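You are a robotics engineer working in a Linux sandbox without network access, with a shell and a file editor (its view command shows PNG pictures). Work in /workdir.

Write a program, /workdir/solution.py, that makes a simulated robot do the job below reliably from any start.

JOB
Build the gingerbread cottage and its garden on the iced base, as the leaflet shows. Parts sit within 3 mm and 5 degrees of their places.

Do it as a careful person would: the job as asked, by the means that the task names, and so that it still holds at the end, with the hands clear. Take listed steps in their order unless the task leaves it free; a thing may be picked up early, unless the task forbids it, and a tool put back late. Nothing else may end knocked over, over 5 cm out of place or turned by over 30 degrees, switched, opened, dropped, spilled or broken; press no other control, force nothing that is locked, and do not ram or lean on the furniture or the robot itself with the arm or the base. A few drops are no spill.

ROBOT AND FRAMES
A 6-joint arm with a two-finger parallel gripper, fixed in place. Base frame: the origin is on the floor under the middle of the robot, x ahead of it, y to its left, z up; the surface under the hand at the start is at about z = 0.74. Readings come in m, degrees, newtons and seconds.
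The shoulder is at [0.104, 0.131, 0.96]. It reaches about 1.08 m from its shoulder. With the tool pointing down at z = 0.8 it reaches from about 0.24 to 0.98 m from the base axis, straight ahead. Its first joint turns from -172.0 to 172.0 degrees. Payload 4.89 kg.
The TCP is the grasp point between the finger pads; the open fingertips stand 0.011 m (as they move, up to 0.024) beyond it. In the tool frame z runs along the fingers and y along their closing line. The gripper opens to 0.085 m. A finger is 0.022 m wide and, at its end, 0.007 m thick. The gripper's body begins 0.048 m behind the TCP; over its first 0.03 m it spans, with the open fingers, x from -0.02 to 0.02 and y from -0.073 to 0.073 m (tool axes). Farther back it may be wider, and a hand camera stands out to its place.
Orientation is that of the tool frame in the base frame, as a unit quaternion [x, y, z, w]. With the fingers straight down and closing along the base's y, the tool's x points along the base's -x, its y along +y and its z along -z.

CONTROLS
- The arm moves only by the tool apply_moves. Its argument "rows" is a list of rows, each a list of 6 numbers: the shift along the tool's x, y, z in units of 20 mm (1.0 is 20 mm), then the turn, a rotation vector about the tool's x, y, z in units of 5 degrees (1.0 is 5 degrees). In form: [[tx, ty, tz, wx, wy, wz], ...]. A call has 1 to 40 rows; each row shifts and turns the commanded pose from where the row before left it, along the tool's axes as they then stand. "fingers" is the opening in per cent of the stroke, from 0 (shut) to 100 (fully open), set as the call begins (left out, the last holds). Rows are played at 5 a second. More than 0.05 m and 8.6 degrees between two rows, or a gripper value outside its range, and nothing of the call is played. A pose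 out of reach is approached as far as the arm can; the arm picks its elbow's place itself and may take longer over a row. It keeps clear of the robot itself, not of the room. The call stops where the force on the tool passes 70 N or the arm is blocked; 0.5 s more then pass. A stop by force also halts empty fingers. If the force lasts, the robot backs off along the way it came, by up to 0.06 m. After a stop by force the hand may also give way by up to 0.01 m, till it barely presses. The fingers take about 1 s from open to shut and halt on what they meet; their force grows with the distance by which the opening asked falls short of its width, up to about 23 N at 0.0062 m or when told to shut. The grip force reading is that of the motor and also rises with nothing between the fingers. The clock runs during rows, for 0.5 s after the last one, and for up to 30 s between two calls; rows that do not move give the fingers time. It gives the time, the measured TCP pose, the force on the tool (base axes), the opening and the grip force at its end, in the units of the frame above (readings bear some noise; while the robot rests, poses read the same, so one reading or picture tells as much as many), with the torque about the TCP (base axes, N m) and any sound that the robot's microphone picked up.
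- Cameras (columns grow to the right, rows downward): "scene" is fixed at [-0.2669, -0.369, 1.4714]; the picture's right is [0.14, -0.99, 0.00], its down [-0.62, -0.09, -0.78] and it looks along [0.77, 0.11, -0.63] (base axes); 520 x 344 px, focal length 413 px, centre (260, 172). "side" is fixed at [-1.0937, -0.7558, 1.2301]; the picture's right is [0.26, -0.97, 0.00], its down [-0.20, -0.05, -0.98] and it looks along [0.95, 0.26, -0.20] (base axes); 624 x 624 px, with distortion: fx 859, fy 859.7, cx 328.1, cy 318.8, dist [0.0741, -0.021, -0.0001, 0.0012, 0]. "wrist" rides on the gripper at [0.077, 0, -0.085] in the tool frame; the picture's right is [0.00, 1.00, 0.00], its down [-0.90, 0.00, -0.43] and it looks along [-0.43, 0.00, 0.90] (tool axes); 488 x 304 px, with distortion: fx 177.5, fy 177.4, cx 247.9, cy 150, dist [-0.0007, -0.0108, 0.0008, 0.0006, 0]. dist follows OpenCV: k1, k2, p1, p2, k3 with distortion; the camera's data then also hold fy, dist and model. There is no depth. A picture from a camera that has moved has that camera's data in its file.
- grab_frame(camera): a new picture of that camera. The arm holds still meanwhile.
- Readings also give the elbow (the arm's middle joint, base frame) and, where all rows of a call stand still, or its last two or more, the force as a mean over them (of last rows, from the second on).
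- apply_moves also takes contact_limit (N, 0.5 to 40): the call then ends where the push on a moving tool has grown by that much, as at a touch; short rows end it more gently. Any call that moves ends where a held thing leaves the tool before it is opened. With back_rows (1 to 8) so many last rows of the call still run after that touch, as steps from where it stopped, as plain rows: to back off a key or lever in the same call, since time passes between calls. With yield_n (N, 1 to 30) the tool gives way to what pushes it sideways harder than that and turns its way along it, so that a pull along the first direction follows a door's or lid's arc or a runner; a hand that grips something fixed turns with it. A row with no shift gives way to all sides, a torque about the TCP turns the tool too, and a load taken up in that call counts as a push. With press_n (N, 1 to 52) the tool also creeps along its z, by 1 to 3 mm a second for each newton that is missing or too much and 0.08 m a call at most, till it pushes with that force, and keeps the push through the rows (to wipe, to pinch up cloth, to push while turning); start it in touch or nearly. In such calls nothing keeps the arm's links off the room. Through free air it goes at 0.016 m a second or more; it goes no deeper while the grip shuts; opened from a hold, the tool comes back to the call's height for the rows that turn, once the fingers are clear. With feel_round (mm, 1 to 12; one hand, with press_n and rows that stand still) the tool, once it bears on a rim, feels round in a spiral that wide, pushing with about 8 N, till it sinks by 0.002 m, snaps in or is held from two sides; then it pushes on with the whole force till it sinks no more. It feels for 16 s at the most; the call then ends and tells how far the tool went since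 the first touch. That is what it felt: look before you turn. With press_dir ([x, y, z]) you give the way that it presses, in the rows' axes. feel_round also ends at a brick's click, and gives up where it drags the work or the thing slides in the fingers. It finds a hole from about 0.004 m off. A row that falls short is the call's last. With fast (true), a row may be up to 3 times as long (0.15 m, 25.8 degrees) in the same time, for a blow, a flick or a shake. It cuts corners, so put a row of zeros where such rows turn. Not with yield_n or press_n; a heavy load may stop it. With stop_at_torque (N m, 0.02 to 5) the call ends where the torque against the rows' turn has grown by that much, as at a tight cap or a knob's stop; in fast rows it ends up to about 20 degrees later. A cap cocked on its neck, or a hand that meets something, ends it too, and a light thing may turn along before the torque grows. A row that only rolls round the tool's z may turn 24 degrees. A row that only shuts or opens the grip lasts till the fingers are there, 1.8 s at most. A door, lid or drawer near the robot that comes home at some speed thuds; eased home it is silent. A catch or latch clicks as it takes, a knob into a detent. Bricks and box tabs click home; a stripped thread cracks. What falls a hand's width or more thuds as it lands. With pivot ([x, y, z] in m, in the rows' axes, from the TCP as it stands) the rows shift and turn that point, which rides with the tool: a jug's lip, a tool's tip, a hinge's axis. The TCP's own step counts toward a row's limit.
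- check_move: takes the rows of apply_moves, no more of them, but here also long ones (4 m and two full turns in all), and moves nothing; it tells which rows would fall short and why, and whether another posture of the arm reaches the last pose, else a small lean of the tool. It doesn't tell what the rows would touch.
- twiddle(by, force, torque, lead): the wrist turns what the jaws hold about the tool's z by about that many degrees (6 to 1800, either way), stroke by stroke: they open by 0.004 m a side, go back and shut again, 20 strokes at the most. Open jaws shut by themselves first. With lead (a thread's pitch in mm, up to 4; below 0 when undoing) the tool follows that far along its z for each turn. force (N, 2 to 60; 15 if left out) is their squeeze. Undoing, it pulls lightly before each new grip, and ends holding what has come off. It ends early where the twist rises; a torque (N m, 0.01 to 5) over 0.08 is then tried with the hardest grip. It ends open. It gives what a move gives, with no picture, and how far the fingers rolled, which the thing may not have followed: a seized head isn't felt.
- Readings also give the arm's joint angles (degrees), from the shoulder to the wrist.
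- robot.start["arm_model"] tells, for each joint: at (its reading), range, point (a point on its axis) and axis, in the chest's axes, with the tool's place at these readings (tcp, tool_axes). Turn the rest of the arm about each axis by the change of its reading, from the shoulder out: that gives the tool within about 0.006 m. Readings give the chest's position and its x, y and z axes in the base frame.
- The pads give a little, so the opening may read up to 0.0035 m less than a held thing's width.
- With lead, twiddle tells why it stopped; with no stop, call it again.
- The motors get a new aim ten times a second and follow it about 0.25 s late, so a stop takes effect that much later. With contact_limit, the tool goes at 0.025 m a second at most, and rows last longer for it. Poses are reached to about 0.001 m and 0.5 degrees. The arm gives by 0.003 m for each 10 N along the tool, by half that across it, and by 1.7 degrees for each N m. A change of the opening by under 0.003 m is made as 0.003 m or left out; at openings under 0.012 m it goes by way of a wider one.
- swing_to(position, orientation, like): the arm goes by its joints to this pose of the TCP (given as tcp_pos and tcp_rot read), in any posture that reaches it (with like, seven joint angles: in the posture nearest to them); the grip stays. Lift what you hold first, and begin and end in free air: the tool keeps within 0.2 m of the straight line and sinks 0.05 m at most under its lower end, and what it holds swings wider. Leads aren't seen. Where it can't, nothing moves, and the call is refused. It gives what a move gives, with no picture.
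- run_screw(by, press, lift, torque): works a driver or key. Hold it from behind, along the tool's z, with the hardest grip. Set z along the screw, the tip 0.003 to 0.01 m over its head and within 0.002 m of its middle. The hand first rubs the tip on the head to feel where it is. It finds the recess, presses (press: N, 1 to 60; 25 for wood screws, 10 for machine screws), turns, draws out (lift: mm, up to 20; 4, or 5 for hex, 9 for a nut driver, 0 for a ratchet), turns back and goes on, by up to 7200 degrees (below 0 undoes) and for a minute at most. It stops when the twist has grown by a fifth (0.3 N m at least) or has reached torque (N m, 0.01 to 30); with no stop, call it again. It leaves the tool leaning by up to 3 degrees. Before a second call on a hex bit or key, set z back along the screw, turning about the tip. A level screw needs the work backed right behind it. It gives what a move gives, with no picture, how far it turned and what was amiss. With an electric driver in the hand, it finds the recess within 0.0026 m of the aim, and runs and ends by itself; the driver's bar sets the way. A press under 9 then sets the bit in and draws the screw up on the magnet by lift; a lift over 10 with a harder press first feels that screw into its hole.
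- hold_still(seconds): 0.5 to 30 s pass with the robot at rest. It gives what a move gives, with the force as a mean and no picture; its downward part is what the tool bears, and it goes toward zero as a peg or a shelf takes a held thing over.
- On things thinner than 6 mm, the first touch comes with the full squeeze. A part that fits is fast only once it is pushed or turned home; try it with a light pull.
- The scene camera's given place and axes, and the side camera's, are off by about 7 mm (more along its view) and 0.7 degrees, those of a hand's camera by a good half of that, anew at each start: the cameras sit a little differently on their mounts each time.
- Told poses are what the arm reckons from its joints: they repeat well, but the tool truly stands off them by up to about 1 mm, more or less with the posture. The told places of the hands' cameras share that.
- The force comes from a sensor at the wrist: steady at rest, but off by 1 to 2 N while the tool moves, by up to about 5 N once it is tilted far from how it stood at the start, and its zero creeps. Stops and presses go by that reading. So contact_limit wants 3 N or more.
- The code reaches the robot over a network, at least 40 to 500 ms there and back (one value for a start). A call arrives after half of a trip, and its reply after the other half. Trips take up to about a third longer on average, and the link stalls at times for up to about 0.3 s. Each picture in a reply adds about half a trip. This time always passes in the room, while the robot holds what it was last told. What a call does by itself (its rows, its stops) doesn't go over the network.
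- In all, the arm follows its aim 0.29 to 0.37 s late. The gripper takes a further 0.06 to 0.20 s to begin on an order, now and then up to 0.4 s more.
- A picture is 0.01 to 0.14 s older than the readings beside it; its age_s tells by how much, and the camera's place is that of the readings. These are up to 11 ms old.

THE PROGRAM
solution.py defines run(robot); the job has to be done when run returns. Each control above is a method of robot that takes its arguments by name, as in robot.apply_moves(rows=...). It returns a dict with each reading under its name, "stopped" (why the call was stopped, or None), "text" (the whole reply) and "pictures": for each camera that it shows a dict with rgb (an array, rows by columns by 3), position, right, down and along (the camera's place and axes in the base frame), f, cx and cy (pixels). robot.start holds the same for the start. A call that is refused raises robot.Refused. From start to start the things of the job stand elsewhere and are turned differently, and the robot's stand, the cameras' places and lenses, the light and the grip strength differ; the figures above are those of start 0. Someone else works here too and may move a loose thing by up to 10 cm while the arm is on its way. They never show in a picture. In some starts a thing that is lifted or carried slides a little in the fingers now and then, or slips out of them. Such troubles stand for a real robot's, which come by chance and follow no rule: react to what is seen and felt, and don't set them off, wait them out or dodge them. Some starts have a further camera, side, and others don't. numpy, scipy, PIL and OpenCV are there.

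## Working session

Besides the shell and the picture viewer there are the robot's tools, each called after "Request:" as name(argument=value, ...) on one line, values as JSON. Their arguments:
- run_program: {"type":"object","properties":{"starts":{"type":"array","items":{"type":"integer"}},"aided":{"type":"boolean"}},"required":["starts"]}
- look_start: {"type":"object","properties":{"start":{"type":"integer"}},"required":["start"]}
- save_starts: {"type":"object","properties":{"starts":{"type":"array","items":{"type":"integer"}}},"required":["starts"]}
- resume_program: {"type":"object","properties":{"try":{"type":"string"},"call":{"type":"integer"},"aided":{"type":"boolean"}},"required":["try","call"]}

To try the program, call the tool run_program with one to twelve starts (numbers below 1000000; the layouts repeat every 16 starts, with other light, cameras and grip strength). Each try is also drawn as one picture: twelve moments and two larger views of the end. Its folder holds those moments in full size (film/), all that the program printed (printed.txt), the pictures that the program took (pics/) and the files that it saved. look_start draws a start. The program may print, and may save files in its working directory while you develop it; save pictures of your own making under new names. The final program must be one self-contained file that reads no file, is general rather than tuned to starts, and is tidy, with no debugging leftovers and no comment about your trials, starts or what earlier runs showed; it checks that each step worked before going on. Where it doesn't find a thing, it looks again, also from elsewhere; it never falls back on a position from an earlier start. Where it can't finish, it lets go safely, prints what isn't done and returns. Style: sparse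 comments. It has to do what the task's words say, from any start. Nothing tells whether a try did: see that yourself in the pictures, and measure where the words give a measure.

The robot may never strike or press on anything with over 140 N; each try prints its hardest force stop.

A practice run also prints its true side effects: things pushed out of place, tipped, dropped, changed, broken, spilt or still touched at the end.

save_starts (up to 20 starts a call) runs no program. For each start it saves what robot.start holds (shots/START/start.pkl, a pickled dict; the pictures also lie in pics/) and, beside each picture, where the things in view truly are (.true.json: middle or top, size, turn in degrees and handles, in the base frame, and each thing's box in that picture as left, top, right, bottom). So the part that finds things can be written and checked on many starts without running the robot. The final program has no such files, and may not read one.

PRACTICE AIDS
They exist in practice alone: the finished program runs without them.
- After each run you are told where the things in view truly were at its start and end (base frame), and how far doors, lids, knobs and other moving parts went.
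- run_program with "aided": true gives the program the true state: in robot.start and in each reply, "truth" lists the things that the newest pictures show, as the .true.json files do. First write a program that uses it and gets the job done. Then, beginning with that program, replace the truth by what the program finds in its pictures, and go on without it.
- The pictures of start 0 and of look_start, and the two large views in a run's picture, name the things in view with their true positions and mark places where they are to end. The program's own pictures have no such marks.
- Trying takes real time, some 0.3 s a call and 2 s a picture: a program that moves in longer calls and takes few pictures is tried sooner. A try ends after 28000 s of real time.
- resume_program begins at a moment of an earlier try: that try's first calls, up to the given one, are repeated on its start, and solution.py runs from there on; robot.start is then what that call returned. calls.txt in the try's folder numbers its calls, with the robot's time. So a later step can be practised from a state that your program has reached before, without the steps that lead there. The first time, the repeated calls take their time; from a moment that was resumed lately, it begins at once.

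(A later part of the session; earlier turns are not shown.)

```bash
cd /workdir && cat src/30_arm.py src/40_bench.py
```

```text
# ---------------------------------------------------------------- the arm

STILL = [0.0] * 6
TRAVEL_STEP = 30.0
FINE_STEP = 3.0


def hand_balls(opening):
    """Rows of centre and radius that cover the hand and its camera, in the tool frame."""
    tip, inner = fingertip(opening), opening / 2
    balls = []
    for side in (-1, 1):
        balls += [(x, side * (inner + y), tip - 0.5, 0.5) for x in (-10.5, -3.5, 3.5, 10.5) for y in (0.5, 6.5)]
        balls += [(x, side * (inner + 4 + 0.2 * back), tip - back, 4)
                  for x in (-7, 0, 7) for back in (4, 10, 16, 22, 28, 34)]
        joint, knuckle = np.array([inner + 22, tip - 48]), np.array([51 + 0.12 * opening, -63 - 0.27 * opening])
        links = [joint + (knuckle - joint) * k for k in np.linspace(-0.15, 1, 6)] + [(inner + 10, tip - 40)]
        balls += [(x, side * y, z, 9) for x in (-8, 8) for y, z in links]
        balls += [(x, side * (inner / 2 + 10), z, 11) for x in (-9, 9) for z in (-40, -55, -70)]
    balls += [(0, 0, z, 42) for z in range(-92, -250, -25)]
    return np.array(balls + [(86, 0, -102, 28), (55, 0, -128, 22)], float)


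def at_ease(joints):
    """Whether the arm is far enough from the robot's body and from its full stretch to move any way."""
    return joints[0] > -98 and joints[3] > 32


class Arm:
    def __init__(self, robot):
        self.robot = robot
        model = robot.start['arm_model']
        chest = np.array(robot.start['chest position']) * 1000
        self.zero, self.limits = np.array(model['at']), np.array(model['range'])
        self.points, self.axes = np.array(model['point']) * 1000 + chest, np.array(model['axis'])
        x_axis, _, z_axis = model['tool_axes']
        self.rest = from_axes(np.array(model['tcp']) * 1000 + chest, x_axis, z_axis)
        self.note(robot.start)
        self.aim = self.tool
        self.holding, self.guard = False, {}

    def note(self, reply):
        self.tool = frame(np.array(reply['tcp_pos']) * 1000,
                          Rotation.from_quat(reply['tcp_rot']).as_rotvec(degrees=True))
        self.joints = np.array(reply['joint angles'], float)
        self.opening = reply['gripper_width'] * 1000
        self.force = np.array(reply.get('mean force') or reply['wrist_force'], float)
        self.squeeze = reply['gripper_force']
        self.stopped = reply['stopped'] or ('out of reach' if 'out of reach' in reply['text'] else None)

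    def chain(self, joints):
        """The tool's pose, and a point and the axis of each joint."""
        pose, points, axes = np.eye(4), [], []
        for turn, point, axis in zip(joints - self.zero, self.points, self.axes):
            points.append(carry(pose, point))
            axes.append(pose[:3, :3] @ axis)
            pose = pose @ frame(point, axis * turn) @ frame(-point)
        return pose @ self.rest, np.array(points), np.array(axes)

    def solve(self, goal, joints):
        for _ in range(12):
            pose, points, axes = self.chain(joints)
            miss = np.r_[goal[:3, 3] - pose[:3, 3], 4 * turn_of(goal @ inv(pose))]
            if np.linalg.norm(miss) < 1:
                within = (joints >= self.limits[:, 0] + 3) & (joints <= self.limits[:, 1] - 3)
                clear = joints[0] > min(-106, self.joints[0] - 3) and joints[3] > 10
                return joints if clear and within[self.axes.any(1)].all() else None
            slope = np.vstack([np.radians(np.cross(axes, pose[:3, 3] - points)).T, 4 * axes.T])
            joints = joints + np.clip(np.linalg.solve(slope.T @ slope + 0.02 * np.eye(7), slope.T @ miss), -25, 25)
        return None

    def link_balls(self, joints):
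        tool, points, _ = self.chain(joints)
        links = [(points[3], points[4], 8, 84), (1.3 * points[4] - 0.3 * points[5], points[5], 5, 66),
                 (points[5], carry(tool, (0, 0, -242)), 3, 66)]
        return np.vstack([np.column_stack([np.linspace(a, b, count), np.full(count, radius)]) for a, b, count, radius in links])

    def route(self, start, joints, goal):
        """A straight way to the goal that the joints allow: a function of progress, and stations on it."""
        quaternion = Rotation.from_matrix(goal[:3, :3] @ start[:3, :3].T).as_quat()
        short = (2 * np.degrees(np.arctan2(quaternion[2], quaternion[3])) + 180) % 360 - 180
        lean = turn_of(yawed((0, 0, 0), -short) @ goal @ inv(start))
        shift = goal[:3, 3] - start[:3, 3]
        for yaw in (short, short - np.copysign(360, short)):
            def way(done, yaw=yaw):
                pose = yawed((0, 0, 0), yaw * done) @ frame(turn=lean * done) @ start
                pose[:3, 3] = start[:3, 3] + shift * done
                return pose

            turn = abs(yaw) + np.linalg.norm(lean)
            stations, now = [], joints
            for done in np.linspace(0, 1, 2 + int(max(turn / 12, np.linalg.norm(shift) / 15)))[1:]:
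                now = self.solve(way(done), now)
                if now is None:
                    break
                stations.append((way(done), now))
            else:
                return way, turn, stations
        return None

    def play(self, poses, **options):
        """Rows count from the commanded pose, which no reading tells, so aim keeps track of it."""
        for first in range(0, len(poses), 40):
            batch = poses[first:first + 40]
            steps = [inv(last) @ pose for last, pose in zip([self.aim] + batch, batch)]
            rows = [[float(v) for v in np.r_[step[:3, 3] / 20, turn_of(step) / 5]] for step in steps]
            self.note(self.robot.apply_moves(rows=rows, **options))
            self.aim = self.tool if self.stopped else batch[-1]
            if self.holding and ('left the tool' in (self.stopped or '') or self.squeeze < 0.4):
                raise Slipped('it slipped out of the fingers')
            if self.stopped:
                return False
        return True

    def move(self, *goals, step=TRAVEL_STEP):
        """Goes through the goals in free air."""
        poses, pose, joints = [], self.aim, self.joints
        for goal in goals:
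            found = self.route(pose, joints, goal)
            if found is None:
                raise Trouble('a pose is out of reach')
            way, turn, stations = found
            count = 1 + int(max(turn / 7.5, gap(pose, goal)[0] / step))
            poses += [way(done) for done in np.linspace(0, 1, count + 1)[1:]]
            pose, joints = goal, stations[-1][1]
        if not self.play(poses + [pose], **self.guard):
            raise Trouble('the arm was stopped: ' + self.stopped)
        miss = inv(self.aim) @ self.tool
        self.aim = self.aim @ frame(0.3 * miss[:3, 3], 0.3 * turn_of(miss))

    def land(self, goal):
        """Comes down exactly on the goal. The joints stick in small moves, so each try starts from above."""
        for _ in range(4):
            self.move(raised(goal, 14), goal, step=8)
            if np.linalg.norm((self.tool - goal)[:2, 3]) + gap(self.tool, goal)[1] < 0.55:
                break

    def feel(self, goal, limit=4.0, step=FINE_STEP):
        """Creeps straight to the goal, or till it touches something. Gives the way left."""
        shift = self.aim[:3, 3] - goal[:3, 3]
        count = 1 + int(np.linalg.norm(shift) / step)
        if self.play([frame(shift * left) @ goal for left in np.linspace(1, 0, count + 1)[1:]], contact_limit=limit):
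            return 0.0
        left = (self.tool - goal)[:3, 3] @ unit(shift)
        self.aim = frame(unit(shift) * left) @ goal
        return left

    def fingers(self, opening, rows=2):
        self.note(self.robot.apply_moves(rows=[STILL] * rows, fingers=float(np.clip(opening / 0.87, 0, 100))))

    def picture(self, camera):
        return self.robot.grab_frame(camera=camera)['pictures'][camera]


# ---------------------------------------------------------------- the robot at the board

DOWN = frame(turn=(0, 180, 0))
HALF_TURN = yawed((0, 0, 0), 180)
RACKS = [frame((-300, y, 0)) for y in (-100, -30, 40, 110)]
GROUND = [(box(1000, 1000, -60, -BOARD_THICKNESS), frame()), (box(420, 150, -BOARD_THICKNESS, 0), frame())]
LEAFLET = Prism([(215, -10), (350, 270), (500, 270), (500, -10)], 600), yawed((0, 0, 0), 90)
FITTINGS = [(box(128, 98, 0, ICING - 2), frame()), (box(15, 15, 0, 20), frame((-190, -90, 0))),
            *[(box(75, 13, 0, 12), rack) for rack in RACKS],
            *[(box(44, 12, 0, 12), frame((x, 105, 0))) for x in (225, 325)],
            *[(box(14, 6, 0, 18), frame((355, y, 0))) for y in (-78, -2)]]
FRONT_WAY = (-160, -120), (110, -120)
BACK_WAY = (-160, 125), (110, 125)
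SPARE_ICING = np.array([85, 0, ICING])
CARRY_HEIGHT = 22
CARRY_STEP = 14
GENTLE_BITES = 5 * (0,) + 4 * (0.3,) + 4 * (0.6,) + (1, 1.5)


def hand_down(point, heading):
    """The tool pointing down, with its camera looking toward the heading."""
    return yawed(point, heading) @ DOWN


def tilt(tool):
    return angle(tool[:3, 2], -UP)


def viewpoint(target, heading, elevation, distance, dip):
    """With dip, the target shows by so much above the picture's middle, away from the fingers."""
    return yawed(target, heading) @ frame(turn=(0, 90 + elevation, 0)) @ frame((0, 0, -distance), (0, dip, 0)) @ inv(CAMERA)


def placed(pose, balls):
    return np.column_stack([carry(pose, balls[:, :3]), balls[:, 3]])


def distances(points, things):
    return np.min([shape.distance(carry(inv(pose), points)) for shape, pose in things], axis=0)


def clearance(balls, things):
    return (distances(balls[:, :3], things) - balls[:, 3]).min()


def rim_points(shape):
    return np.vstack([shape.edges(1e4 * np.array(eye))[::2, :3] for eye in ((0, 1, 0), (1, 0.5, -1))])


class Grip:
    """The tool's pose in a part's frame, the part's width there, and how open and from how far back the hand comes.

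    The fingers shut by each of the bites in turn past the width, till their force is firm.
    """
    slack, bites, firm, drop = 15, (3,), 0, 0

    def __init__(self, pose, width, opening, back):
        self.pose, self.width, self.opening = pose, width, opening
        self.lead = -back * UP

    def enter(self, arm, tool):
        return arm.feel(tool, 5, 5) < 2

    def way_out(self, tool):
        return self.lead * 1.2


class Clasp(Grip):
    """Takes a biscuit by its faces."""
    bites, firm = (3, 3.5, 3.5), 9

    def __init__(self, pose, back):
        super().__init__(pose, 7, 24, back)


class Pinch(Grip):
    """Takes a lying biscuit by the edges of an ear, with the hand leaning toward the ear's end.

    The ear's frame has x toward that end and z out of the biscuit's face. The biscuit springs back
    when it is let go, so that is done just clear of the ground.
    """
    bites, firm, drop = (2, 2, 2.5, 3), 10.5, 4

    def __init__(self, ear, lean, width, opening, slack):
        sine, cosine = np.sin(np.radians(lean)), np.cos(np.radians(lean))
        corner = ear @ frame((min(22 * cosine, 6.2 * cosine / max(sine, 0.1)), 0, 0.5), (0, lean, 0))
        super().__init__(corner @ hand_down((-11, 0, fingertip(opening)), 0), width, opening, 0)
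        self.along, _, self.out = (inv(self.pose) @ ear)[:3, :3].T
        self.lead, self.slack = 30 * self.out, slack
        self.rise = 1.3 + (fingertip(width) - fingertip(opening)) * cosine

    def enter(self, arm, tool):
        for aside in (0, 1.2, -1.2):
            goal = tool @ frame((0, aside, 0))
            if aside:
                arm.move(goal @ frame(self.lead), goal @ frame(0.5 * self.lead), step=8)
            if arm.feel(goal @ frame(-5.5 * self.out), 3) < 5.5:
                arm.move(arm.aim @ frame(self.rise * self.out))
                return True
        return False

    def way_out(self, tool):
        return 40 * max(self.along, self.out, key=lambda way: tool[2, :3] @ way)


class Bench:
    """Knows the board's pose and the parts; load is the part in the hand and held its pose in the tool frame."""

    def __init__(self, robot):
        self.arm = Arm(robot)
        self.first_pictures = robot.start['pictures']
        self.mount, self.tint = np.eye(4), 1.0
        self.board = self.load = self.held = self.grip = None
        self.parts, self.tried = [], []

    def on_board(self, things):
        return [(shape, self.board @ pose) for shape, pose in things]

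    def known(self, *but):
        return [(part.shape, part.pose) for part in self.parts
                if part.pose is not None and part is not self.load and part not in but]

    def things(self, *but):
        return self.on_board([*GROUND, LEAFLET, *FITTINGS]) + self.known(*but)

    def screens(self, *but):
        """All that may hide an edge in a picture."""
        load = [(self.load.shape, self.arm.tool @ self.held)] if self.load and self.load not in but else []
        return self.on_board(FITTINGS) + self.known(*but) + load

    def spread(self, opening):
        """Sets the empty fingers, higher up if they have no room for that."""
        arm = self.arm
        if abs(arm.opening - opening) > 2:
            if opening > arm.opening and clearance(placed(arm.aim, hand_balls(opening)), self.things()) < 4:
                arm.move(raised(arm.aim, 50))
            arm.fingers(opening)

    def look(self):
        return View(self.arm.picture('wrist'), self.mount, self.arm.tool, self.arm.opening, self.tint)

    def look_at(self, point, heading, elevation=64.5, distance=200, dip=0):
        """A picture of the point from the nearest viewpoint that is free; the heading is in the board frame."""
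        target = carry(inv(self.board), point)
        changes = itertools.product((0, 25, -25, 50, -50, 90, -90), (0, 10, -10, 20), (0, 40, -40, 80))
        for turn, lower, farther in sorted(changes, key=lambda k: abs(k[0]) / 2 + abs(k[1]) + abs(k[2]) / 4):
            plan = self.plan(self.board @ viewpoint(target, heading + turn, elevation - lower, distance + farther, dip), 8)
            if plan:
                self.arm.move(*plan)
                return self.look()
        raise Trouble('no viewpoint is free')

    def overviews(self, first):
        """Pairs of wide pictures: of this place first, then of the whole board from two sides."""
        self.spread(80)
        first = carry(inv(self.board), first) * (1, 1, 0)
        targets = sorted([(-330, 0, 0), (-160, 0, 0), (0, -110, 0), (0, 120, 0), (150, 0, 0), (340, 0, 0)],
                         key=lambda target: np.linalg.norm(target - first))
        for target, heading in [(first, 90), (first, 0), *itertools.product(targets, [90]), *itertools.product(targets, [150])]:
            beside = carry(self.board @ yawed(target, heading), [(0, 60, 0), (0, -60, 0)])
            with contextlib.suppress(Trouble):
                yield [self.look_at(point, heading, 68, 290, 10) for point in beside]

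    def find_base(self):
        arm = self.arm
        height = TABLE + BOARD_THICKNESS
        views = [View(picture, tool=arm.tool if name == 'wrist' else None, opening=arm.opening)
                 for name, picture in self.first_pictures.items()]
        guesses = sorted((spot_base(view, height, (450, -100), 850, 6) for view in views), key=lambda g: -g[0])
        spots = [pose[:2, 3] for score, pose in guesses if score > 0.4]
        spots += [600 * np.array([np.cos(a), np.sin(a)]) for a in np.radians([-30, 0, -60, 30])]
        for spot in spots:
            goal = hand_down((*(spot - 40 * unit(spot)), height + 280), np.degrees(np.arctan2(spot[1], spot[0])))
            if arm.route(arm.tool, arm.joints, goal) is None:
                continue
            arm.move(goal)
            view = self.look()
            score, board = spot_base(view, height, spot, 330, 3)
            if score > 0.45:
                board, share = refine([view], BASE_TOP, board, (10, 10, 20, 0, 0, 5), reaches=(4, 3, 2, 1.5))
                if share > 0.6:
                    return board
        raise Trouble('the iced base was not found')

    def survey(self):
        """Finds the base, calibrates the hand's camera on it and takes the grey of the board."""
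        self.board = self.find_base()
        views, boards = [], []
        for heading, elevation in ((90, 85), (90, 52), (0, 75), (-30, 58), (180, 60), (170, 82)):
            view = self.look_at(carry(self.board, ICING * UP), heading, elevation, 185)
            board = search([view], BASE_TOP, around(self.board, x=(10, 1), y=(10, 1), z=(8, 4)))
            board, share = refine([view], BASE_TOP, board, (5, 5, 8, 2, 2, 2), reaches=(4, 3, 2, 1.5))
            if share > 0.5:
                views.append(view)
                boards.append(board)
        if len(views) < 4:
            raise Trouble('the iced base was not seen well enough')
        self.mount, self.board, miss = calibrate(views, boards, self.board)
        if miss > 0.5:
            raise Trouble('the views of the base do not agree')
        bare = carry(self.board, [(x, y, 0) for x in span(160, 20) for y in (-130, 130)])
        grey = np.median(np.vstack([colours[seen] for colours, seen in (view.colours(bare) for view in views)]), 0)
        self.tint = np.array([1, 1, 0.92]) * grey[1] / grey

    def board_in(self, view):
        """The board's pose as this picture shows it, which cancels the arm's own error here."""
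        board, share = refine([view], BASE_TOP, self.board, (1, 1, 0.5, 0, 0, 0.2), self.screens())
        return board if share > 0.5 else self.board

    def tool_balls(self):
        balls = hand_balls(self.arm.opening)
        if self.load:
            rims = carry(self.held, self.load.rims)
            balls = np.vstack([balls, np.column_stack([rims, np.zeros(len(rims))])])
        return balls

    def room(self, stations, balls, things):
        return clearance(np.vstack([np.vstack([placed(pose, balls), self.arm.link_balls(joints)])
                                    for pose, joints in stations]), things)

    def legs(self, corners):
        """The stations on each leg of a way through these poses, or None where the joints don't allow it."""
        pose, joints, legs = self.arm.tool, self.arm.joints, []
        for corner in corners:
            found = self.arm.route(pose, joints, corner)
            if found is None:
                return None
            legs.append(found[2])
            pose, joints = found[2][-1]
        return legs

    def plan(self, goal, margin=2.0, via=None, then=None):
        """The lowest free way to the goal: up, across and down. The arm has to have room for a last move to then."""
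        arm, things, balls = self.arm, self.things(), self.tool_balls()
        if clearance(placed(goal, balls), things) < margin:
            return None
        low, high = sorted((arm.aim[2, 3], goal[2, 3]))
        for height in (low, high, *np.arange(high + 20, self.board[2, 3] + 330, 20)):
            for marks in ([] if via is None else [[arm.aim, via, goal]]) + [[arm.aim, goal]]:
                corners = [raised(pose, max(height - pose[2, 3], 0)) for pose in marks] + [goal]
                legs = self.legs(corners + [goal if then is None else then])
                if (legs and all(at_ease(leg[-1][1]) for leg in legs[-2:])
                        and clearance(arm.link_balls(legs[-1][-1][1]), things) > 2
                        and self.room(sum(legs[1:-2], []), balls, things) > 12
                        and self.room(legs[-2], balls, things) >= margin):
                    return [c for c, last in zip(corners, [arm.aim] + corners) if max(gap(c, last)) > 0.01] or [goal]
        return None

    def travel(self, goals, **options):
        """Goes to the first of these poses that has a free way, and gives its index."""
        for index, goal in enumerate(goals):
            plan = self.plan(goal, **options)
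            if plan:
                self.arm.move(*plan, step=CARRY_STEP if self.load else TRAVEL_STEP)
                return index
        raise Trouble('no way is free')

    def haul(self, spot, sides=(FRONT_WAY, BACK_WAY)):
        """Carries the load low to a spot beside its place, round the cottage if need be; not if it is nearer as it is."""
        arm, pose = self.arm, inv(self.board) @ self.arm.aim @ self.held
        here, place = pose[:2, 3], self.load.place[:2, 3]
        if np.linalg.norm(here - place) < np.linalg.norm(spot - place) + 30:
            return
        things, balls = self.things(), self.tool_balls()
        rise = max(ICING + CARRY_HEIGHT - carry(pose, self.load.rims)[:, 2].min(), 0)
        hand = frame((*-here, rise)) @ pose @ inv(self.held)
        for side, yaw in itertools.product(sides, (0, 45, -45, 90, -90, 135, -135, 180)):
            ways = [np.array([here, *corners, spot]) for count in range(3) for corners in itertools.permutations(side, count)]
            for way in sorted(ways, key=lambda way: np.linalg.norm(np.diff(way, axis=0), axis=1).sum()):
                corners = [self.board @ yawed((*point, 0), yaw * (k > 0)) @ hand for k, point in enumerate(way)]
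                if min(clearance(placed(corner, balls), things) for corner in corners[1:]) > 10:
                    legs = self.legs(corners)
                    if legs and at_ease(legs[-1][-1][1]) and self.room(sum(legs[1:], []), balls, things) > 10:
                        return arm.move(*corners, step=CARRY_STEP)

    def reach(self, part, grips):
        """Brings the open hand to the first grip that has room, and gives it. Those that were tried before come last."""
        arm, things = self.arm, self.things(part)
        for grip in sorted(grips, key=lambda grip: sum(max(gap(part.pose @ grip.pose, old)) < 6 for old in self.tried)):
            tool, balls = part.pose @ grip.pose, hand_balls(grip.opening)
            if min(clearance(placed(tool @ frame(k * grip.lead), balls), things) for k in (0, 0.5)) > 1:
                self.spread(grip.opening)
                plan = self.plan(tool @ frame(grip.lead), then=tool)
                if plan:
                    self.tried.append(tool)
                    arm.move(*plan)
                    return grip
        return None

    def grasp(self, part, grip):
        arm, tool = self.arm, part.pose @ grip.pose
        arm.move(tool @ frame(0.85 * grip.lead))
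        if not grip.enter(arm, tool):
            raise Trouble('the fingers met something')
        run_up, bites, firm = (3.5, GENTLE_BITES, 1.7) if part.fragile else (7, grip.bites, grip.firm)
        for bite in bites:
            if firm:
                arm.fingers(min(grip.width + run_up, grip.opening))
            arm.fingers(grip.width - bite, rows=5)
            if arm.squeeze > firm:
                break
        if arm.squeeze < 0.8 or abs(arm.opening - grip.width) > 2.9:
            raise Trouble('the fingers did not close on it')
        self.load, self.held, self.grip, arm.holding = part, inv(arm.tool) @ part.pose, grip, True

    def unload(self):
        self.load.pose = self.arm.tool @ self.held
        self.load, self.held, self.arm.holding, self.arm.guard = None, None, False, {}

    def release(self):
        """Opens the fingers and draws them back."""
        arm, grip = self.arm, self.grip
        self.unload()
        arm.fingers(min(grip.width + grip.slack, 85))
        arm.move(arm.aim @ frame(grip.way_out(arm.aim)), step=8)

    def free_spots(self):
        """Roomy spots on the board, the best first, and last one on the base."""
        spots = np.array([(x, y, 0.0) for x in range(-390, 391, 15) for y in range(-120, 121, 15)])
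        points = carry(self.board, spots)
        room = np.min([distances(points + 8 * UP, self.things()[len(GROUND):]), 440 - abs(spots[:, 0]),
                       175 - abs(spots[:, 1]), np.full(len(spots), 75)], axis=0)
        chosen = []
        for spot in spots[np.argsort(0.08 * np.linalg.norm(points - self.arm.tool[:3, 3], axis=1) - room)[:400]]:
            if all(np.linalg.norm(spot - other) > 40 for other in chosen):
                chosen.append(spot)
        return chosen[:10] + [SPARE_ICING]

    def bring_to_rest(self, attitudes):
        """Takes the load over a free spot, in the first of these attitudes that suits the hand. Gives its pose down there."""
        things, balls, spots = self.things(), self.tool_balls(), self.free_spots()
        for attitude in attitudes:
            points = carry(attitude, self.load.rims)
            centred = frame(-np.r_[(points.min(0) + points.max(0))[:2] / 2, points[:, 2].min()]) @ attitude
            for spot in spots if tilt(attitude @ inv(self.held)) < 68 else []:
                poses = [yawed(spot, yaw) @ centred for yaw in range(0, 360, 15)]
                for pose in sorted(poses, key=lambda pose: 2 * pose[1, 2] - (pose @ inv(self.held))[1, 2]):
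                    goal = self.board @ pose @ inv(self.held)
                    if clearance(placed(raised(goal, 10), balls), things) > 8:
                        plan = self.plan(raised(goal, 25), then=goal)
                        if plan:
                            self.arm.move(*plan, step=CARRY_STEP)
                            return self.board @ pose
        raise Trouble('no spot is free to put it down')

    def set_down(self, pose):
        goal = pose @ inv(self.held)
        self.arm.move(raised(goal, 15), step=8)
        for _ in range(3):
            if self.arm.feel(raised(goal, -4), 3) < 8:
                break
        if self.grip.drop:
            self.arm.move(raised(self.arm.aim, self.grip.drop))
        self.release()
        self.tried = []

    def lose_load(self):
        part = self.load
        self.unload()
        part.forget()

    def back_off(self):
        """Gets the hand clear after a step that failed."""
        arm = self.arm
        if not self.load and self.grip and arm.opening < self.grip.width + 1:
            arm.fingers(min(self.grip.width + self.grip.slack, 85))
        shifts = [25 * UP] if self.load else [-30 * arm.aim[:3, 2], 50 * UP]
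        if not at_ease(arm.joints):
            shifts.append(40 * unit((self.board - arm.aim)[:3, 3] * (1, 1, 0)))
        for shift in shifts:
            goal = frame(shift) @ arm.aim
            if goal[2, 3] < self.board[2, 3] + 260 and arm.route(arm.tool, arm.joints, goal):
                arm.feel(goal, 10, 5)
```

```bash
cd /workdir && cat tmp/cal.py; echo -------; cat tmp/cal3.py; echo ------; cat src/dbg.py
```

```text
import sys,glob,pickle,numpy as np
sys.path.insert(0,'/workdir')
from core import *
np.set_printoptions(linewidth=200,suppress=True,precision=2)
def snap(v,o): return o+35.355*round((v-o)/35.355)
def load(d):
    L=pickle.load(open(d+'/log.pkl','rb'))
    fs=[f for f in L['fits'][1:8] if f[1]=='BASE_TOP'][:6]
    views=[View(*L['views'][f[0][0]]) for f in fs]; boards=[f[3] for f in fs]
    b=L['fits'][-1][6]
    true=yawed((snap(b[0,3],526.8),snap(b[1,3],-314.6),750),-135)
    return L,views,boards,L['fits'][0][3],true
if __name__=='__main__':
  for d in sys.argv[1:]:
    L,views,boards,start,true=load('runs/'+d)
    print(d, 'dist',views[0].dist,'f',views[0].focal,views[0].centre)
    for v,b in zip(views,boards):
        b2,sh=refine([v],BASE_TOP,b,(50,)*6,reaches=(2,1.5,1.5))
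        m=inv(v.told)@true@inv(b2)@v.told
        p=L['views'][[i for i,w in enumerate(L['views']) if w[2] is not None and np.allclose(w[2],v.tool)][0]][0]
        print('  mount',m[:3,3],turn_of(m),'share %.2f'%sh,'pic-tool',np.array(p['position'])*1000-v.told[:3,3],turn_of(inv(v.tool)@v.told), p.get('age_s'))
    mount,board,miss=calibrate(views,boards,start)
    e=inv(true)@board
    print('  ->',mount[:3,3],turn_of(mount),e[:3,3],turn_of(e),miss)
-------
import sys,pickle,numpy as np
sys.path.insert(0,'/workdir')
from core import *
np.set_printoptions(linewidth=200,suppress=True,precision=2)
R=pickle.load(open('tmp/cal.pkl','rb'))
def solve(r,key,usepic,ws,wr,prior=0):
    told=[t.copy() for t in r['told']]
    if usepic:
        off=np.mean([p-t[:3,3] for p,t in zip(r['pic'],told)],0)
        for t,p in zip(told,r['pic']): t[:3,3]=p-off
    seen=[inv(t0)@b for t0,b in zip(r['told'],r[key])]
    def un(v): return frame(v[:3],v[3:6]), r['start']@yawed(v[6:9],v[9])
    def mis(v):
        m,b=un(v)
        es=[inv(b)@t@m@s for t,s in zip(told,seen)]
        return np.concatenate([np.r_[e[:3,3]/ws,turn_of(e)/wr] for e in es]+[v[3:6]*prior])
    f=least_squares(mis,np.zeros(10)); m,b=un(f.x); e=inv(r['true'])@b
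    res=f.fun[:-3].reshape(-1,6)*np.r_[[ws]*3,np.ones(3)*wr]
    return np.r_[e[:3,3],turn_of(e)[2]],res,m
e=np.array([np.r_[(inv(r['true'])@r['old'][1])[:3,3],turn_of(inv(r['true'])@r['old'][1])[2]] for r in R]); print('old',e.mean(0),e.std(0),abs(e).max(0))
for key in ('free','boards'):
  for usepic in (0,1):
    for ws,wr,pr in ((0.5,0.5,0),(0.5,0.1,0),(0.5,0.05,0),(0.5,0.1,3),(0.5,np.array([.1,.1,.05]),3)):
        o=[solve(r,key,usepic,ws,wr,pr) for r in R]; e=np.array([x[0] for x in o])
        print(key,usepic,ws,wr,pr,e.mean(0),e.std(0),abs(e).max(0),'res',np.vstack([x[1] for x in o]).std(0))
------


# ---- development only
import pickle, traceback, time, os
_LOG = {'views': [], 'fits': [], 'calls': [], 'held': [], 'truth': []}
_job = [None]
_truth = [None]
def _pic(self, camera):
    r = self.robot.grab_frame(camera=camera)
    _truth[0] = r.get('truth')
    return r['pictures'][camera]
Arm.picture = _pic
def _fmt(pose):
    return '%s %s' % (np.round(pose[:3, 3], 1).tolist(), np.round(turn_of(pose), 1).tolist())
_view_init = View.__init__
def _vi(self, picture, mount=np.eye(4), tool=None, opening=None, tint=1.0):
    _view_init(self, picture, mount, tool, opening, tint)
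    self.n = len(_LOG['views'])
    _LOG['views'].append((picture, mount, tool, opening, tint))
    j = _job[0]
    _LOG['held'].append((j.load.name, j.held, _name(j.load.shape)) if j and j.load else None)
    _LOG['truth'].append(_truth[0])
    if j and j.load and _truth[0]:
        ts = [t for t in _truth[0] if j.load.name.split()[-1] in t['name']]
        if ts:
            t = min(ts, key=lambda t: np.linalg.norm(np.array(t['centre']) * 1000 - tool[:3, 3]))
            print('  T v%d' % self.n, 'true-est', np.round(carry(inv(j.board), np.array(t['centre']) * 1000) - carry(inv(j.board) @ tool @ j.held, j.load.middle), 1), 'tilt', t['tilt'])
View.__init__ = _vi
def _name(shape):
    return [k for k, v in globals().items() if v is shape and k.isupper()][0]
_refine = refine
def refine(views, shape, pose, doubt, *a, **k):
    out = _refine(views, shape, pose, doubt, *a, **k)
    others = a[0] if a else k.get('others', ())
    b = _job[0].board if _job[0].board is not None else np.eye(4)
    pts = [v.project(carry(out[0], v.visible_edges(shape, out[0], others)[:, :3])) for v in views]
    _LOG['fits'].append(([v.n for v in views], _name(shape), pose, out[0], out[1], pts, b))
    print('  fit#%d %s v%s %.2f by %s at %s' % (len(_LOG['fits']) - 1, _name(shape), [v.n for v in views], out[1], _fmt(inv(pose) @ out[0]), _fmt(inv(b) @ out[0])))
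    return out
_note = Arm.note
def _nt(self, reply):
    _note(self, reply)
    self.reply = reply
    _LOG['calls'].append({k: v for k, v in reply.items() if k not in ('pictures', 'arm_model')})
    extra = [l for l in reply['text'].split('\n') if l.split(':')[0] not in ('clock', 'tcp_pos', 'tcp_rot', 'wrist_force', 'mean force', 'torque', 'gripper_width', 'gripper_force', 'joint angles', 'elbow', 'chest position', 'chest axes', "joints allow a turn about the tool's z of", 'stops so far') and 'changed by as much' not in l]
    if extra: print('  !! t=%.1f' % reply['clock'], extra)
Arm.note = _nt
def _wrap(cls, name, post=None):
    f = vars(cls)[name]
    def g(self, *a, **k):
        if post is None: print('==', name, getattr(self, 'name', ''), 't=%.0f' % _job[0].arm.reply['clock'], 'cpu %.0f' % time.process_time(), 'call', len(_LOG['calls']) + len(_LOG['views']) - len(_job[0].first_pictures) - 1)
        r = f(self, *a, **k)
        if post: post(self, r, *a, **k)
        return r
    setattr(cls, name, g)
def _pm(self, r, *goals, **k):
    d, a = gap(self.tool, goals[-1])
    if d > 1.8 or a > 0.7: print('  landed off %.2f mm %.2f deg' % (d, a))
_wrap(Arm, 'move', _pm)
_wrap(Arm, 'feel', lambda self, r, goal, *a, **k: print('  feel left %.2f' % r, np.round((inv(goal) @ self.tool)[:3, 3], 1), 'stop' if self.stopped else '', self.force, 'w %.1f g %.1f' % (self.opening, self.squeeze)))
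_wrap(Bench, 'grasp', lambda self, r, *a, **k: print('  grasped w %.1f g %.1f' % (self.arm.opening, self.arm.squeeze), 'held', _fmt(self.held)))
_wrap(Bench, 'reach', lambda self, r, part, g: r and print('  grip', type(r).__name__, 'w', r.width, _fmt(r.pose), 'tilt %.0f' % tilt(part.pose @ r.pose)))
_wrap(Bench, 'bring_to_rest', lambda self, r, a: print('  rest at', _fmt(inv(self.board) @ r)))
_wrap(Bench, 'survey', lambda self, r: print('  mount', _fmt(self.mount), 'board', _fmt(self.board), 'tint', np.round(self.tint, 2)))
_wrap(Biscuit, 'touch_down', lambda self, r, *a: print('  touch-down: held', _fmt(self.bench.held)))
for _c in (Part, Biscuit, Knobbed, Roof, Stick, Lollipop):
    for _n in list(vars(_c)):
        if _n in ('fetch', 'put', 'hunt', 'confirm', 'put_aside', 'straighten', 'stand_up', 'rear_up'): _wrap(_c, _n)
_job_init = Bench.__init__
def _ji(self, robot):
    _job[0] = self
    _job_init(self, robot)
Bench.__init__ = _ji
_run = run
def run(robot):
    try:
        _run(robot)
    except Exception:
        print(traceback.format_exc())
    finally:
        print(' ' * 2600)
        print('END t=%.0f cpu %.0f views %d' % (_job[0].arm.reply['clock'], time.process_time(), len(_LOG['views'])), 'not done:', [p.name for p in _job[0].parts if not p.done])
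        pickle.dump(_LOG, open('log.pkl', 'wb'))


def _restore(robot, run, done):
    L = pickle.load(open('/workdir/runs/%s/log.pkl' % run, 'rb'))
    bench = Bench(robot)
    bench.mount, bench.board, bench.tint = L['views'][-1][1], L['fits'][-1][6], L['views'][-1][4]
    bench.parts = kit(bench)
    for part in bench.parts[:done]:
        part.pose, part.done = bench.board @ part.place, True
    return bench, L
def _true(bench, key):
    r = bench.arm.robot.grab_frame(camera='scene')
    ts = [t for t in r['truth'] + bench.arm.robot.grab_frame(camera='wrist')['truth'] if key in t['name']]
    t = ts[0]
    print('  TRUE', key, np.round(carry(inv(bench.board), np.array(t['centre']) * 1000), 1), 'tilt', t['tilt'], 'yaw', t['yaw'])
    return t
```

```bash
cd /workdir && sed -n 1,380p src/50_parts.py
```

```text
# ---------------------------------------------------------------- the parts

class Part:
    """place is in the board frame. pose is where the part was last seen; if None, hint is where to look first."""
    middle = np.zeros(3)
    lies_loose = True
    fragile = False

    def __init__(self, bench, name, shape, place, hint):
        self.bench, self.arm = bench, bench.arm
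        self.name, self.shape, self.rims, self.place = name, shape, rim_points(shape), place
        self.pose, self.hint = None, carry(bench.board, hint)
        self.views = []
        self.done = False
        self.patience = 40
        self.leeway = 2.1 if self.lies_loose else 3

    def fit(self, views, pose, doubt, **options):
        return refine(views, self.shape, pose, doubt, self.bench.screens(self), **options)

    def askew(self, turned):
        return min(gap(turned, way)[1] for way in (np.eye(4), HALF_TURN))

    def in_place(self, slack=1):
        place = self.bench.board @ self.place
        return (np.linalg.norm(carry(self.pose, self.middle) - carry(place, self.middle)) < slack * self.leeway
                and self.askew(inv(place) @ self.pose) < slack * self.leeway * 5 / 3)

    def forget(self):
        if self.pose is not None:
            self.pose, self.hint = None, carry(self.pose, self.middle)

    def may_be_at(self, point):
        x, y, z = carry(inv(self.bench.board), point)
        others = self.bench.known(self)
        return abs(x) < 600 and abs(y) < 260 and -25 < z < 190 and distances(point[None], others)[0] > 3

    def hunt(self):
        """Looks for the part from afar and measures it from close by."""
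        self.forget()
        checked = []
        for views in self.bench.overviews(self.hint):
            points = [point for point in self.sightings(views)
                      if self.may_be_at(point) and all(np.linalg.norm(point - old) > 12 for old in checked)]
            for point in sorted(points, key=lambda point: np.linalg.norm(point - self.hint))[:2]:
                checked.append(point)
                self.pose = self.measure(point)
                if self.pose is not None:
                    return
        self.patience -= 12
        raise Trouble('it was not found')

    def locate(self):
        if self.pose is None or not self.confirm():
            self.hunt()

    def advance(self):
        """Takes the next step with this part. It is done once it is seen in its place."""
        if self.bench.load is not self:
            self.locate()
            self.done = self.in_place()
            self.leeway = 3 if self.done else min(self.leeway + 0.2, 3)
        if not self.done:
            self.patience -= 1
            self.work()

    def work(self):
        if self.bench.load is not self:
            self.fetch()
        self.put()

    def fetch(self):
        grip = self.bench.reach(self, self.grips())
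        if grip is None:
            self.forget()
            self.patience -= 6
            raise Trouble('the hand has no room to take it')
        pose, share = self.last_look(self.bench.look())
        if share < 0.42:
            self.forget()
            raise Trouble('it is no longer there')
        self.pose = pose
        self.bench.grasp(self, grip)
        self.lift()

    def lift(self):
        self.arm.move(raised(self.arm.aim, 30), step=8)

    def put_aside(self):
        """Lays the held part on a free spot as it lay before."""
        attitude = frame(turn=turn_of(inv(self.bench.board) @ self.pose))
        self.bench.set_down(self.bench.bring_to_rest([attitude]))


# An ear's inner end (x, z), its direction from z, its width, the opening to come with and the slack to leave with.
EARS = {WALL: [((52.5, 48), 0, 13.8, 18, 1.6), ((0, 33), 90, 66, 80, 12)],
        GABLE: [((60.8, 59.8), 45, 9.9, 24, 14), ((54.5, 18), 180, 13.8, 18, 1.6)],
        NOTCHED_TREE: [((0, 33), 0, 54, 66, 12), ((0, 11), 180, 36, 48, 12)],
        POINTED_TREE: [((0, 33), 0, 54, 66, 12), ((0, 55), 0, 40, 52, 12)]}


class Biscuit(Part):
    """A wall, gable or tree. It waits in a rack, is taken at a height and goes entry mm down into slots or notches.

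    stop is a flat spot of icing beside its place. A biscuit that has fallen is first stood up on a free spot.
    """
    SEATED = (3, 0.7, 0.5, 4, 0.2, 0.5)
    LOOSE = (3, 3, 3, 4, 3, 3)
    lies_loose = False

    def __init__(self, bench, name, shape, rack, place, height, entry, stop):
        super().__init__(bench, name, shape, place, rack[:3, 3])
        self.rack, self.entry, self.stop = rack, entry, stop
        self.middle, self.pose = shape.middle, bench.board @ rack
        self.fragile = shape in (NOTCHED_TREE, POINTED_TREE)
        self.colour = is_green if self.fragile else is_brown
        self.top_grips = [Clasp(hand_down((0, 0, height), heading), shape.high[2] + 36 - height) for heading in (0, 180)]

    def doubt(self):
        local = inv(self.bench.board @ self.rack) @ self.pose
        return self.SEATED if abs(local[1:3, 3]).max() < 1.5 and local[2, 2] > 0.98 else self.LOOSE

    def confirm(self):
        bench = self.bench
        lengthwise = (inv(bench.board) @ self.pose)[:3, 0]
        heading = 150 if abs(lengthwise[0]) > 0.7 else 125
        guess, self.views = self.pose, []
        for turn in (0, -100):
            self.views.append(bench.look_at(carry(guess, self.middle), heading + turn, 60, 135 + self.middle[2]))
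            pose = search(self.views, self.shape, around(guess, x=(5, 1), rx=(7, 0.7)), bench.screens(self))
            pose, share = self.fit(self.views, pose, self.doubt())
            if share > 0.45:
                self.pose = pose
                if turn or self.doubt() == self.SEATED or self.in_place():
                    return True
        return False

    def patches(self, views):
        return [patch(view, self.colour, self.bench.known(self)) for view in views]

    def sightings(self, views):
        return crossings(views, [middles(mask) for mask in self.patches(views)], 12)

    def measure(self, point):
        self.views = [self.bench.look_at(point, heading, 56, 220, 12) for heading in (20, 90, 160)]
        patches = self.patches(self.views)
        closer = [p for p in crossings(self.views, [middles(mask) for mask in patches], 20) if np.linalg.norm(p - point) < 50]
        upturn = frame(self.middle, (0, 180, 0)) @ frame(-self.middle)
        for point in sorted(closer, key=lambda p: np.linalg.norm(p - point))[:1] + [point]:
            fits = [self.fit(self.views, pose @ way, self.LOOSE, reaches=(4, 3, 2, 1.5, 1.5))
                    for pose in best_covers(self.views, patches, self.shape, point) for way in (np.eye(4), upturn)]
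            pose, share = max(fits, key=lambda fit: fit[1])
            if share > 0.55:
                return pose
        return None

    def grips(self):
        """The top first; then those with which it can be stood up, and last those with which it can only be moved."""
        others = face_grips(self.shape)
        for ((x, z), turn, *sizes), side, face in itertools.product(EARS[self.shape], (1, -1), (1, -1)):
            ear = from_axes((side * x, 0, z), frame(turn=(0, side * turn, 0))[:3, 2], (0, face, 0))
            others += [Pinch(ear, lean, *sizes) for lean in (2, 20, 35, 45, 55, 65)]
        facing = self.bench.board @ hand_down((0, 0, 0), 170)

        def effort(grip):
            now, upright = tilt(self.pose @ grip.pose), tilt(grip.pose)
            return (max(now, upright) if upright < 63 else 100 + now) + 0.03 * gap(self.pose @ grip.pose, facing)[1]

        return [grip for grips in (self.top_grips, others) for grip in sorted(grips, key=effort)
                if tilt(self.pose @ grip.pose) < 72]

    def last_look(self, view):
        return self.fit(self.views + [view], self.pose, self.doubt())

    def lift(self):
        bench, grip = self.bench, self.bench.grip
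        if grip in self.top_grips:
            self.centre_in_hand()
            return self.arm.move(self.arm.aim @ frame((0, 0, -18)), step=6)
        self.arm.guard = {'contact_limit': 15}
        if tilt(grip.pose) < 63:
            self.rear_up()
        for _ in range(4):
            super().lift()
            self.find_in_hand()
            if distances(carry(self.arm.tool @ bench.held, self.rims), bench.things()).min() > 18:
                break

    def centre_in_hand(self):
        bench = self.bench
        bench.held = inv(bench.grip.pose) @ frame((bench.grip.pose @ bench.held)[:3, 3] * (1, 0, 1))

    def rear_up(self):
        """Turns the biscuit up about its foot as far as there is room, for it sags in the fingers while it hangs flat."""
        bench, things = self.bench, self.bench.things()
        foot = max(carry(self.pose, self.rims[self.rims[:, 2] < 0.5]), key=lambda point: point[2])
        turn = unit(np.cross(self.pose[:3, 2], UP)) * angle(self.pose[:3, 2], UP)
        for share, rise in itertools.product((1, 0.7, 0.4), (4, 40, 80)):
            path = [frame(foot + rise * done ** 2 * UP, turn * share * done) @ frame(-foot) @ self.arm.aim
                    for done in np.linspace(0, 1, 7)[1:]]
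            legs = bench.legs(path)
            if (legs and at_ease(legs[-1][-1][1]) and bench.room(sum(legs[1:], []), bench.tool_balls(), things) > 0
                    and bench.room(sum(legs[1:], []), hand_balls(self.arm.opening), things) > 8):
                return self.arm.move(*path, step=8)

    def find_in_hand(self):
        """A biscuit that is held by its edges turns about the fingertips, and gives a little along their line."""
        bench, view = self.bench, self.bench.look()
        tips, line = view.tool @ frame((0, 0, 20)), np.r_[bench.held[1, :3], 0]
        forms = [frame(self.middle) @ (np.eye(4) - give * np.outer(line, line)) @ frame(-self.middle)
                 for give in (0.06, 0.03, 0)]
        pose = view.tool @ bench.held @ forms[0]
        for spans in (dict(x=(6, 3), z=(6, 3), rx=(15, 3), ry=(30, 3), rz=(6, 3)),
                      dict(x=(3, 1), y=(2, 2), z=(3, 1), rx=(3, 1.5), ry=(3, 1.5), rz=(3, 1.5))):
            pose = search([view], self.shape, around(tips, **spans) @ inv(tips) @ pose, bench.screens(self))
        starts = [pose @ np.linalg.inv(forms[0]) @ form for form in forms]
        fits = [self.fit([view], start, (1, 1, 1, 4, 4, 4), reaches=(4, 3, 2, 1.5, 1.5), pivot=tips) for start in starts]
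        (pose, share), form = max(zip(fits, forms), key=lambda pair: pair[0][1])
        if share > 0.5:
            bench.held = inv(view.tool) @ pose @ np.linalg.inv(form)

    def stand_up(self):
        pose = self.bench.bring_to_rest([np.eye(4), *lying(self.bench.grip, (1, -1))])
        self.find_in_hand()
        self.bench.set_down(pose)
        if pose[2, 2] < 0.9:
            self.forget()

    def touch_down(self, stop):
        """Sets the foot on flat icing, which levels the part and tells how deep it hangs in the fingers."""
        bench, arm = self.bench, self.arm
        arm.feel(raised(stop @ inv(bench.held), -1.5), 3 if self.fragile else 5)
        sunk = (arm.tool @ bench.held - stop)[2, 3]
        bench.held = inv(arm.tool) @ raised(arm.tool @ bench.held, -sunk)
        self.centre_in_hand()

    def sight(self):
        """Measures the held part against plain icing and the base in one picture. Gives the board's pose."""
        bench, view = self.bench, self.bench.look()
        pose, share = refine([view], self.shape, view.tool @ bench.held, (0, 0.5, 0, 0.5, 0, 0.5))
        colours, seen = view.colours(carry(pose, view.visible_edges(self.shape, pose, ())[:, :3] * (1, 0, 1)))
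        if share < 0.45 and self.colour(colours[seen]).mean() < 0.57:
            self.let_down()
            raise Trouble('it had turned in the fingers')
        bench.held = inv(view.tool) @ pose
        return bench.board_in(view)

    def let_down(self):
        """Lowers the part onto a free spot, however it hangs."""
        bench, arm = self.bench, self.arm
        bench.held = bench.held @ frame(-20 * UP)
        ground = bench.bring_to_rest([np.eye(4)])[2, 3]
        arm.feel(raised(arm.aim, ground + 40 - arm.aim[2, 3]), 3 if self.fragile else 6)
        bench.release()
        self.forget()

    def corner_first(self, seat):
        """Dips one corner into the slot, draws it to the slot's end and lets the rest follow."""
        arm, half = self.arm, self.shape.outline[0, 0]
        slant = np.degrees(np.arcsin(3 / half))

        def corner_at(x, z, slant):
            return seat @ frame((half + x, 0, z), (0, slant, 0)) @ frame((-half, 0, 0)) @ inv(self.bench.held)

        arm.land(corner_at(-3.5, 13, slant))
        if arm.feel(corner_at(-3.5, 5.5, slant), 3):
            return False
        arm.move(corner_at(1.5, 5.5, slant), corner_at(1.5, 5, 0), corner_at(0, 4, 0), step=1.5)
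        return arm.feel(corner_at(0, -2.5, 0), 3 if self.fragile else 5) < 5

    def straight_down(self, seat):
        arm, goal = self.arm, seat @ inv(self.bench.held)
        arm.land(raised(goal, self.entry + 10))
        return arm.feel(raised(goal, -2.5), 3 if self.fragile else 5) < 8

    def put(self):
        bench, arm = self.bench, self.arm
        if bench.grip not in self.top_grips:
            return self.stand_up()
        facing = bench.board @ hand_down((0, 0, 0), 135)
        places = sorted((self.place, self.place @ HALF_TURN), key=lambda p: gap(bench.board @ p @ inv(bench.held), facing)[1])
        stops = [bench.board @ frame((*self.stop, ICING) - self.place[:3, 3]) @ place for place in places]
        hovers = [raised(stop @ inv(bench.held), CARRY_HEIGHT) for stop in stops]
        side = np.copysign(165, (inv(bench.board) @ arm.aim)[0, 3])
        along = min((bench.board @ frame((side, self.stop[1], ICING + CARRY_HEIGHT)) @ way @ inv(bench.held)
                     for way in (np.eye(4), HALF_TURN)), key=lambda via: gap(via, arm.aim)[1])
        choice = bench.travel(hovers, via=along if gap(arm.aim, hovers[0])[0] > 150 else None)
        place, stop = places[choice], stops[choice]
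        clear = raised(place, self.entry + 16)[2, 3] - ICING
        for miss in (0, 0.8, -0.8, 1.6, -1.6):
            self.touch_down(stop)
            arm.move(raised(stop, clear) @ inv(bench.held), step=12)
            board = self.sight()
            if self.entry == 10:
                seated = self.corner_first(board @ place @ frame((0, miss, 0)))
            else:
                seated = self.straight_down(board @ place @ frame((miss, 0, 0)))
            if seated:
                return bench.release()
            back = raised(stop, clear) @ inv(bench.held)
            arm.move(raised(arm.aim, back[2, 3] - arm.aim[2, 3]), back, step=8)
        self.patience -= 4
        raise Trouble('it did not go into its place')


def face_grips(shape):
    """Grips on a biscuit's faces, from all round its rim."""
    grips = []
    for turn, heading in itertools.product(range(0, 360, 30), (0, 180)):
        ray = frame(shape.middle, (0, turn, 0))
        steps = np.arange(90.0)
        rim = steps[shape.distance(carry(ray, steps[:, None] * UP)) == 0].max(initial=0)
        grips.append(Clasp(ray @ hand_down((0, 0, rim + 4), heading), 36))
    return grips


def lying(grip, faces):
    """Attitudes of a biscuit with one of these faces up: flat, or lifted on the side of the hand."""
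    flats = [frame(turn=(90 * face, 0, 0)) for face in faces]
    return [frame(turn=lift * unit(np.cross(UP, (flat @ grip.pose)[:3, 2]))) @ flat for lift in (0, 25, 40) for flat in flats]


class Knobbed(Part):
    """A part that is found by a round knob of one colour."""

    def sightings(self, views):
        return crossings(views, [blobs(view, self.colour, self.bench.board[2, 3] + 15, self.radius) for view in views], 4)

    def measure(self, point):
        views = []
        for heading in (45, 135, 90, 200):
            view = self.bench.look_at(point, heading, 60, 185, 12)
            for pair in ([other, view] for other in views):
                near = [p for p in self.sightings(pair) if self.may_be_at(p) and np.linalg.norm(p - point) < 150]
                if near:
                    self.views = pair
                    pose = self.pose_from(min(near, key=lambda p: np.linalg.norm(p - point)))
                    if pose is not None:
                        return pose
            views.append(view)
        return None

    def confirm(self):
        pose = self.measure(carry(self.pose, self.knob))
        self.pose = self.pose if pose is None else pose
        return pose is not None


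class Roof(Knobbed):
    colour, radius, knob = staticmethod(is_red), 10, GUMDROP
    trim = 0.0

    def fit(self, views, pose, doubt, **options):
        return super().fit([view.unpiped() for view in views], pose, doubt, **options)

    def fit_flat(self, pose, shift, turn):
        """Fits a pose near this one, in the same plane."""
        poses = around(pose, x=(shift, 1), y=(shift, 1), rz=(turn, 1.5))
        pose = search([view.unpiped() for view in self.views], ROOF, poses, self.bench.screens(self))
        return self.fit(self.views, pose, (2, 2, 0.2, 0.2, 0.2, 3), reaches=(2, 1.5, 1.5))

    def pose_from(self, knob):
        bench, views = self.bench, [view.unpiped() for view in self.views]
        for floor in (bench.board, bench.board @ self.place):
            x, y, z = carry(inv(floor), knob) - GUMDROP
            if abs(z) < 7:
                pose, share = self.fit_flat(search(views, ROOF, around(floor @ frame((x, y, 0)), rz=(90, 2))), 4, 4.5)
                if share > 0.68:
                    return pose
        poses = np.vstack([around(yawed(knob, yaw), rx=(60, 4), ry=(60, 4)) for yaw in range(0, 180, 4)])
        pose = search(views, ROOF, poses @ frame(-GUMDROP))
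        pose = search(views, ROOF, around(pose, x=(4, 2), y=(4, 2), z=(4, 2), rz=(3, 1.5)), bench.screens(self))
        pose, share = self.fit(self.views, pose, (3,) * 6, reaches=(1.5, 1.5, 1.5))
        return pose if share > 0.5 else None

    @staticmethod
    def redness(view, pose):
        """The share of red where the gumdrop should be."""
```

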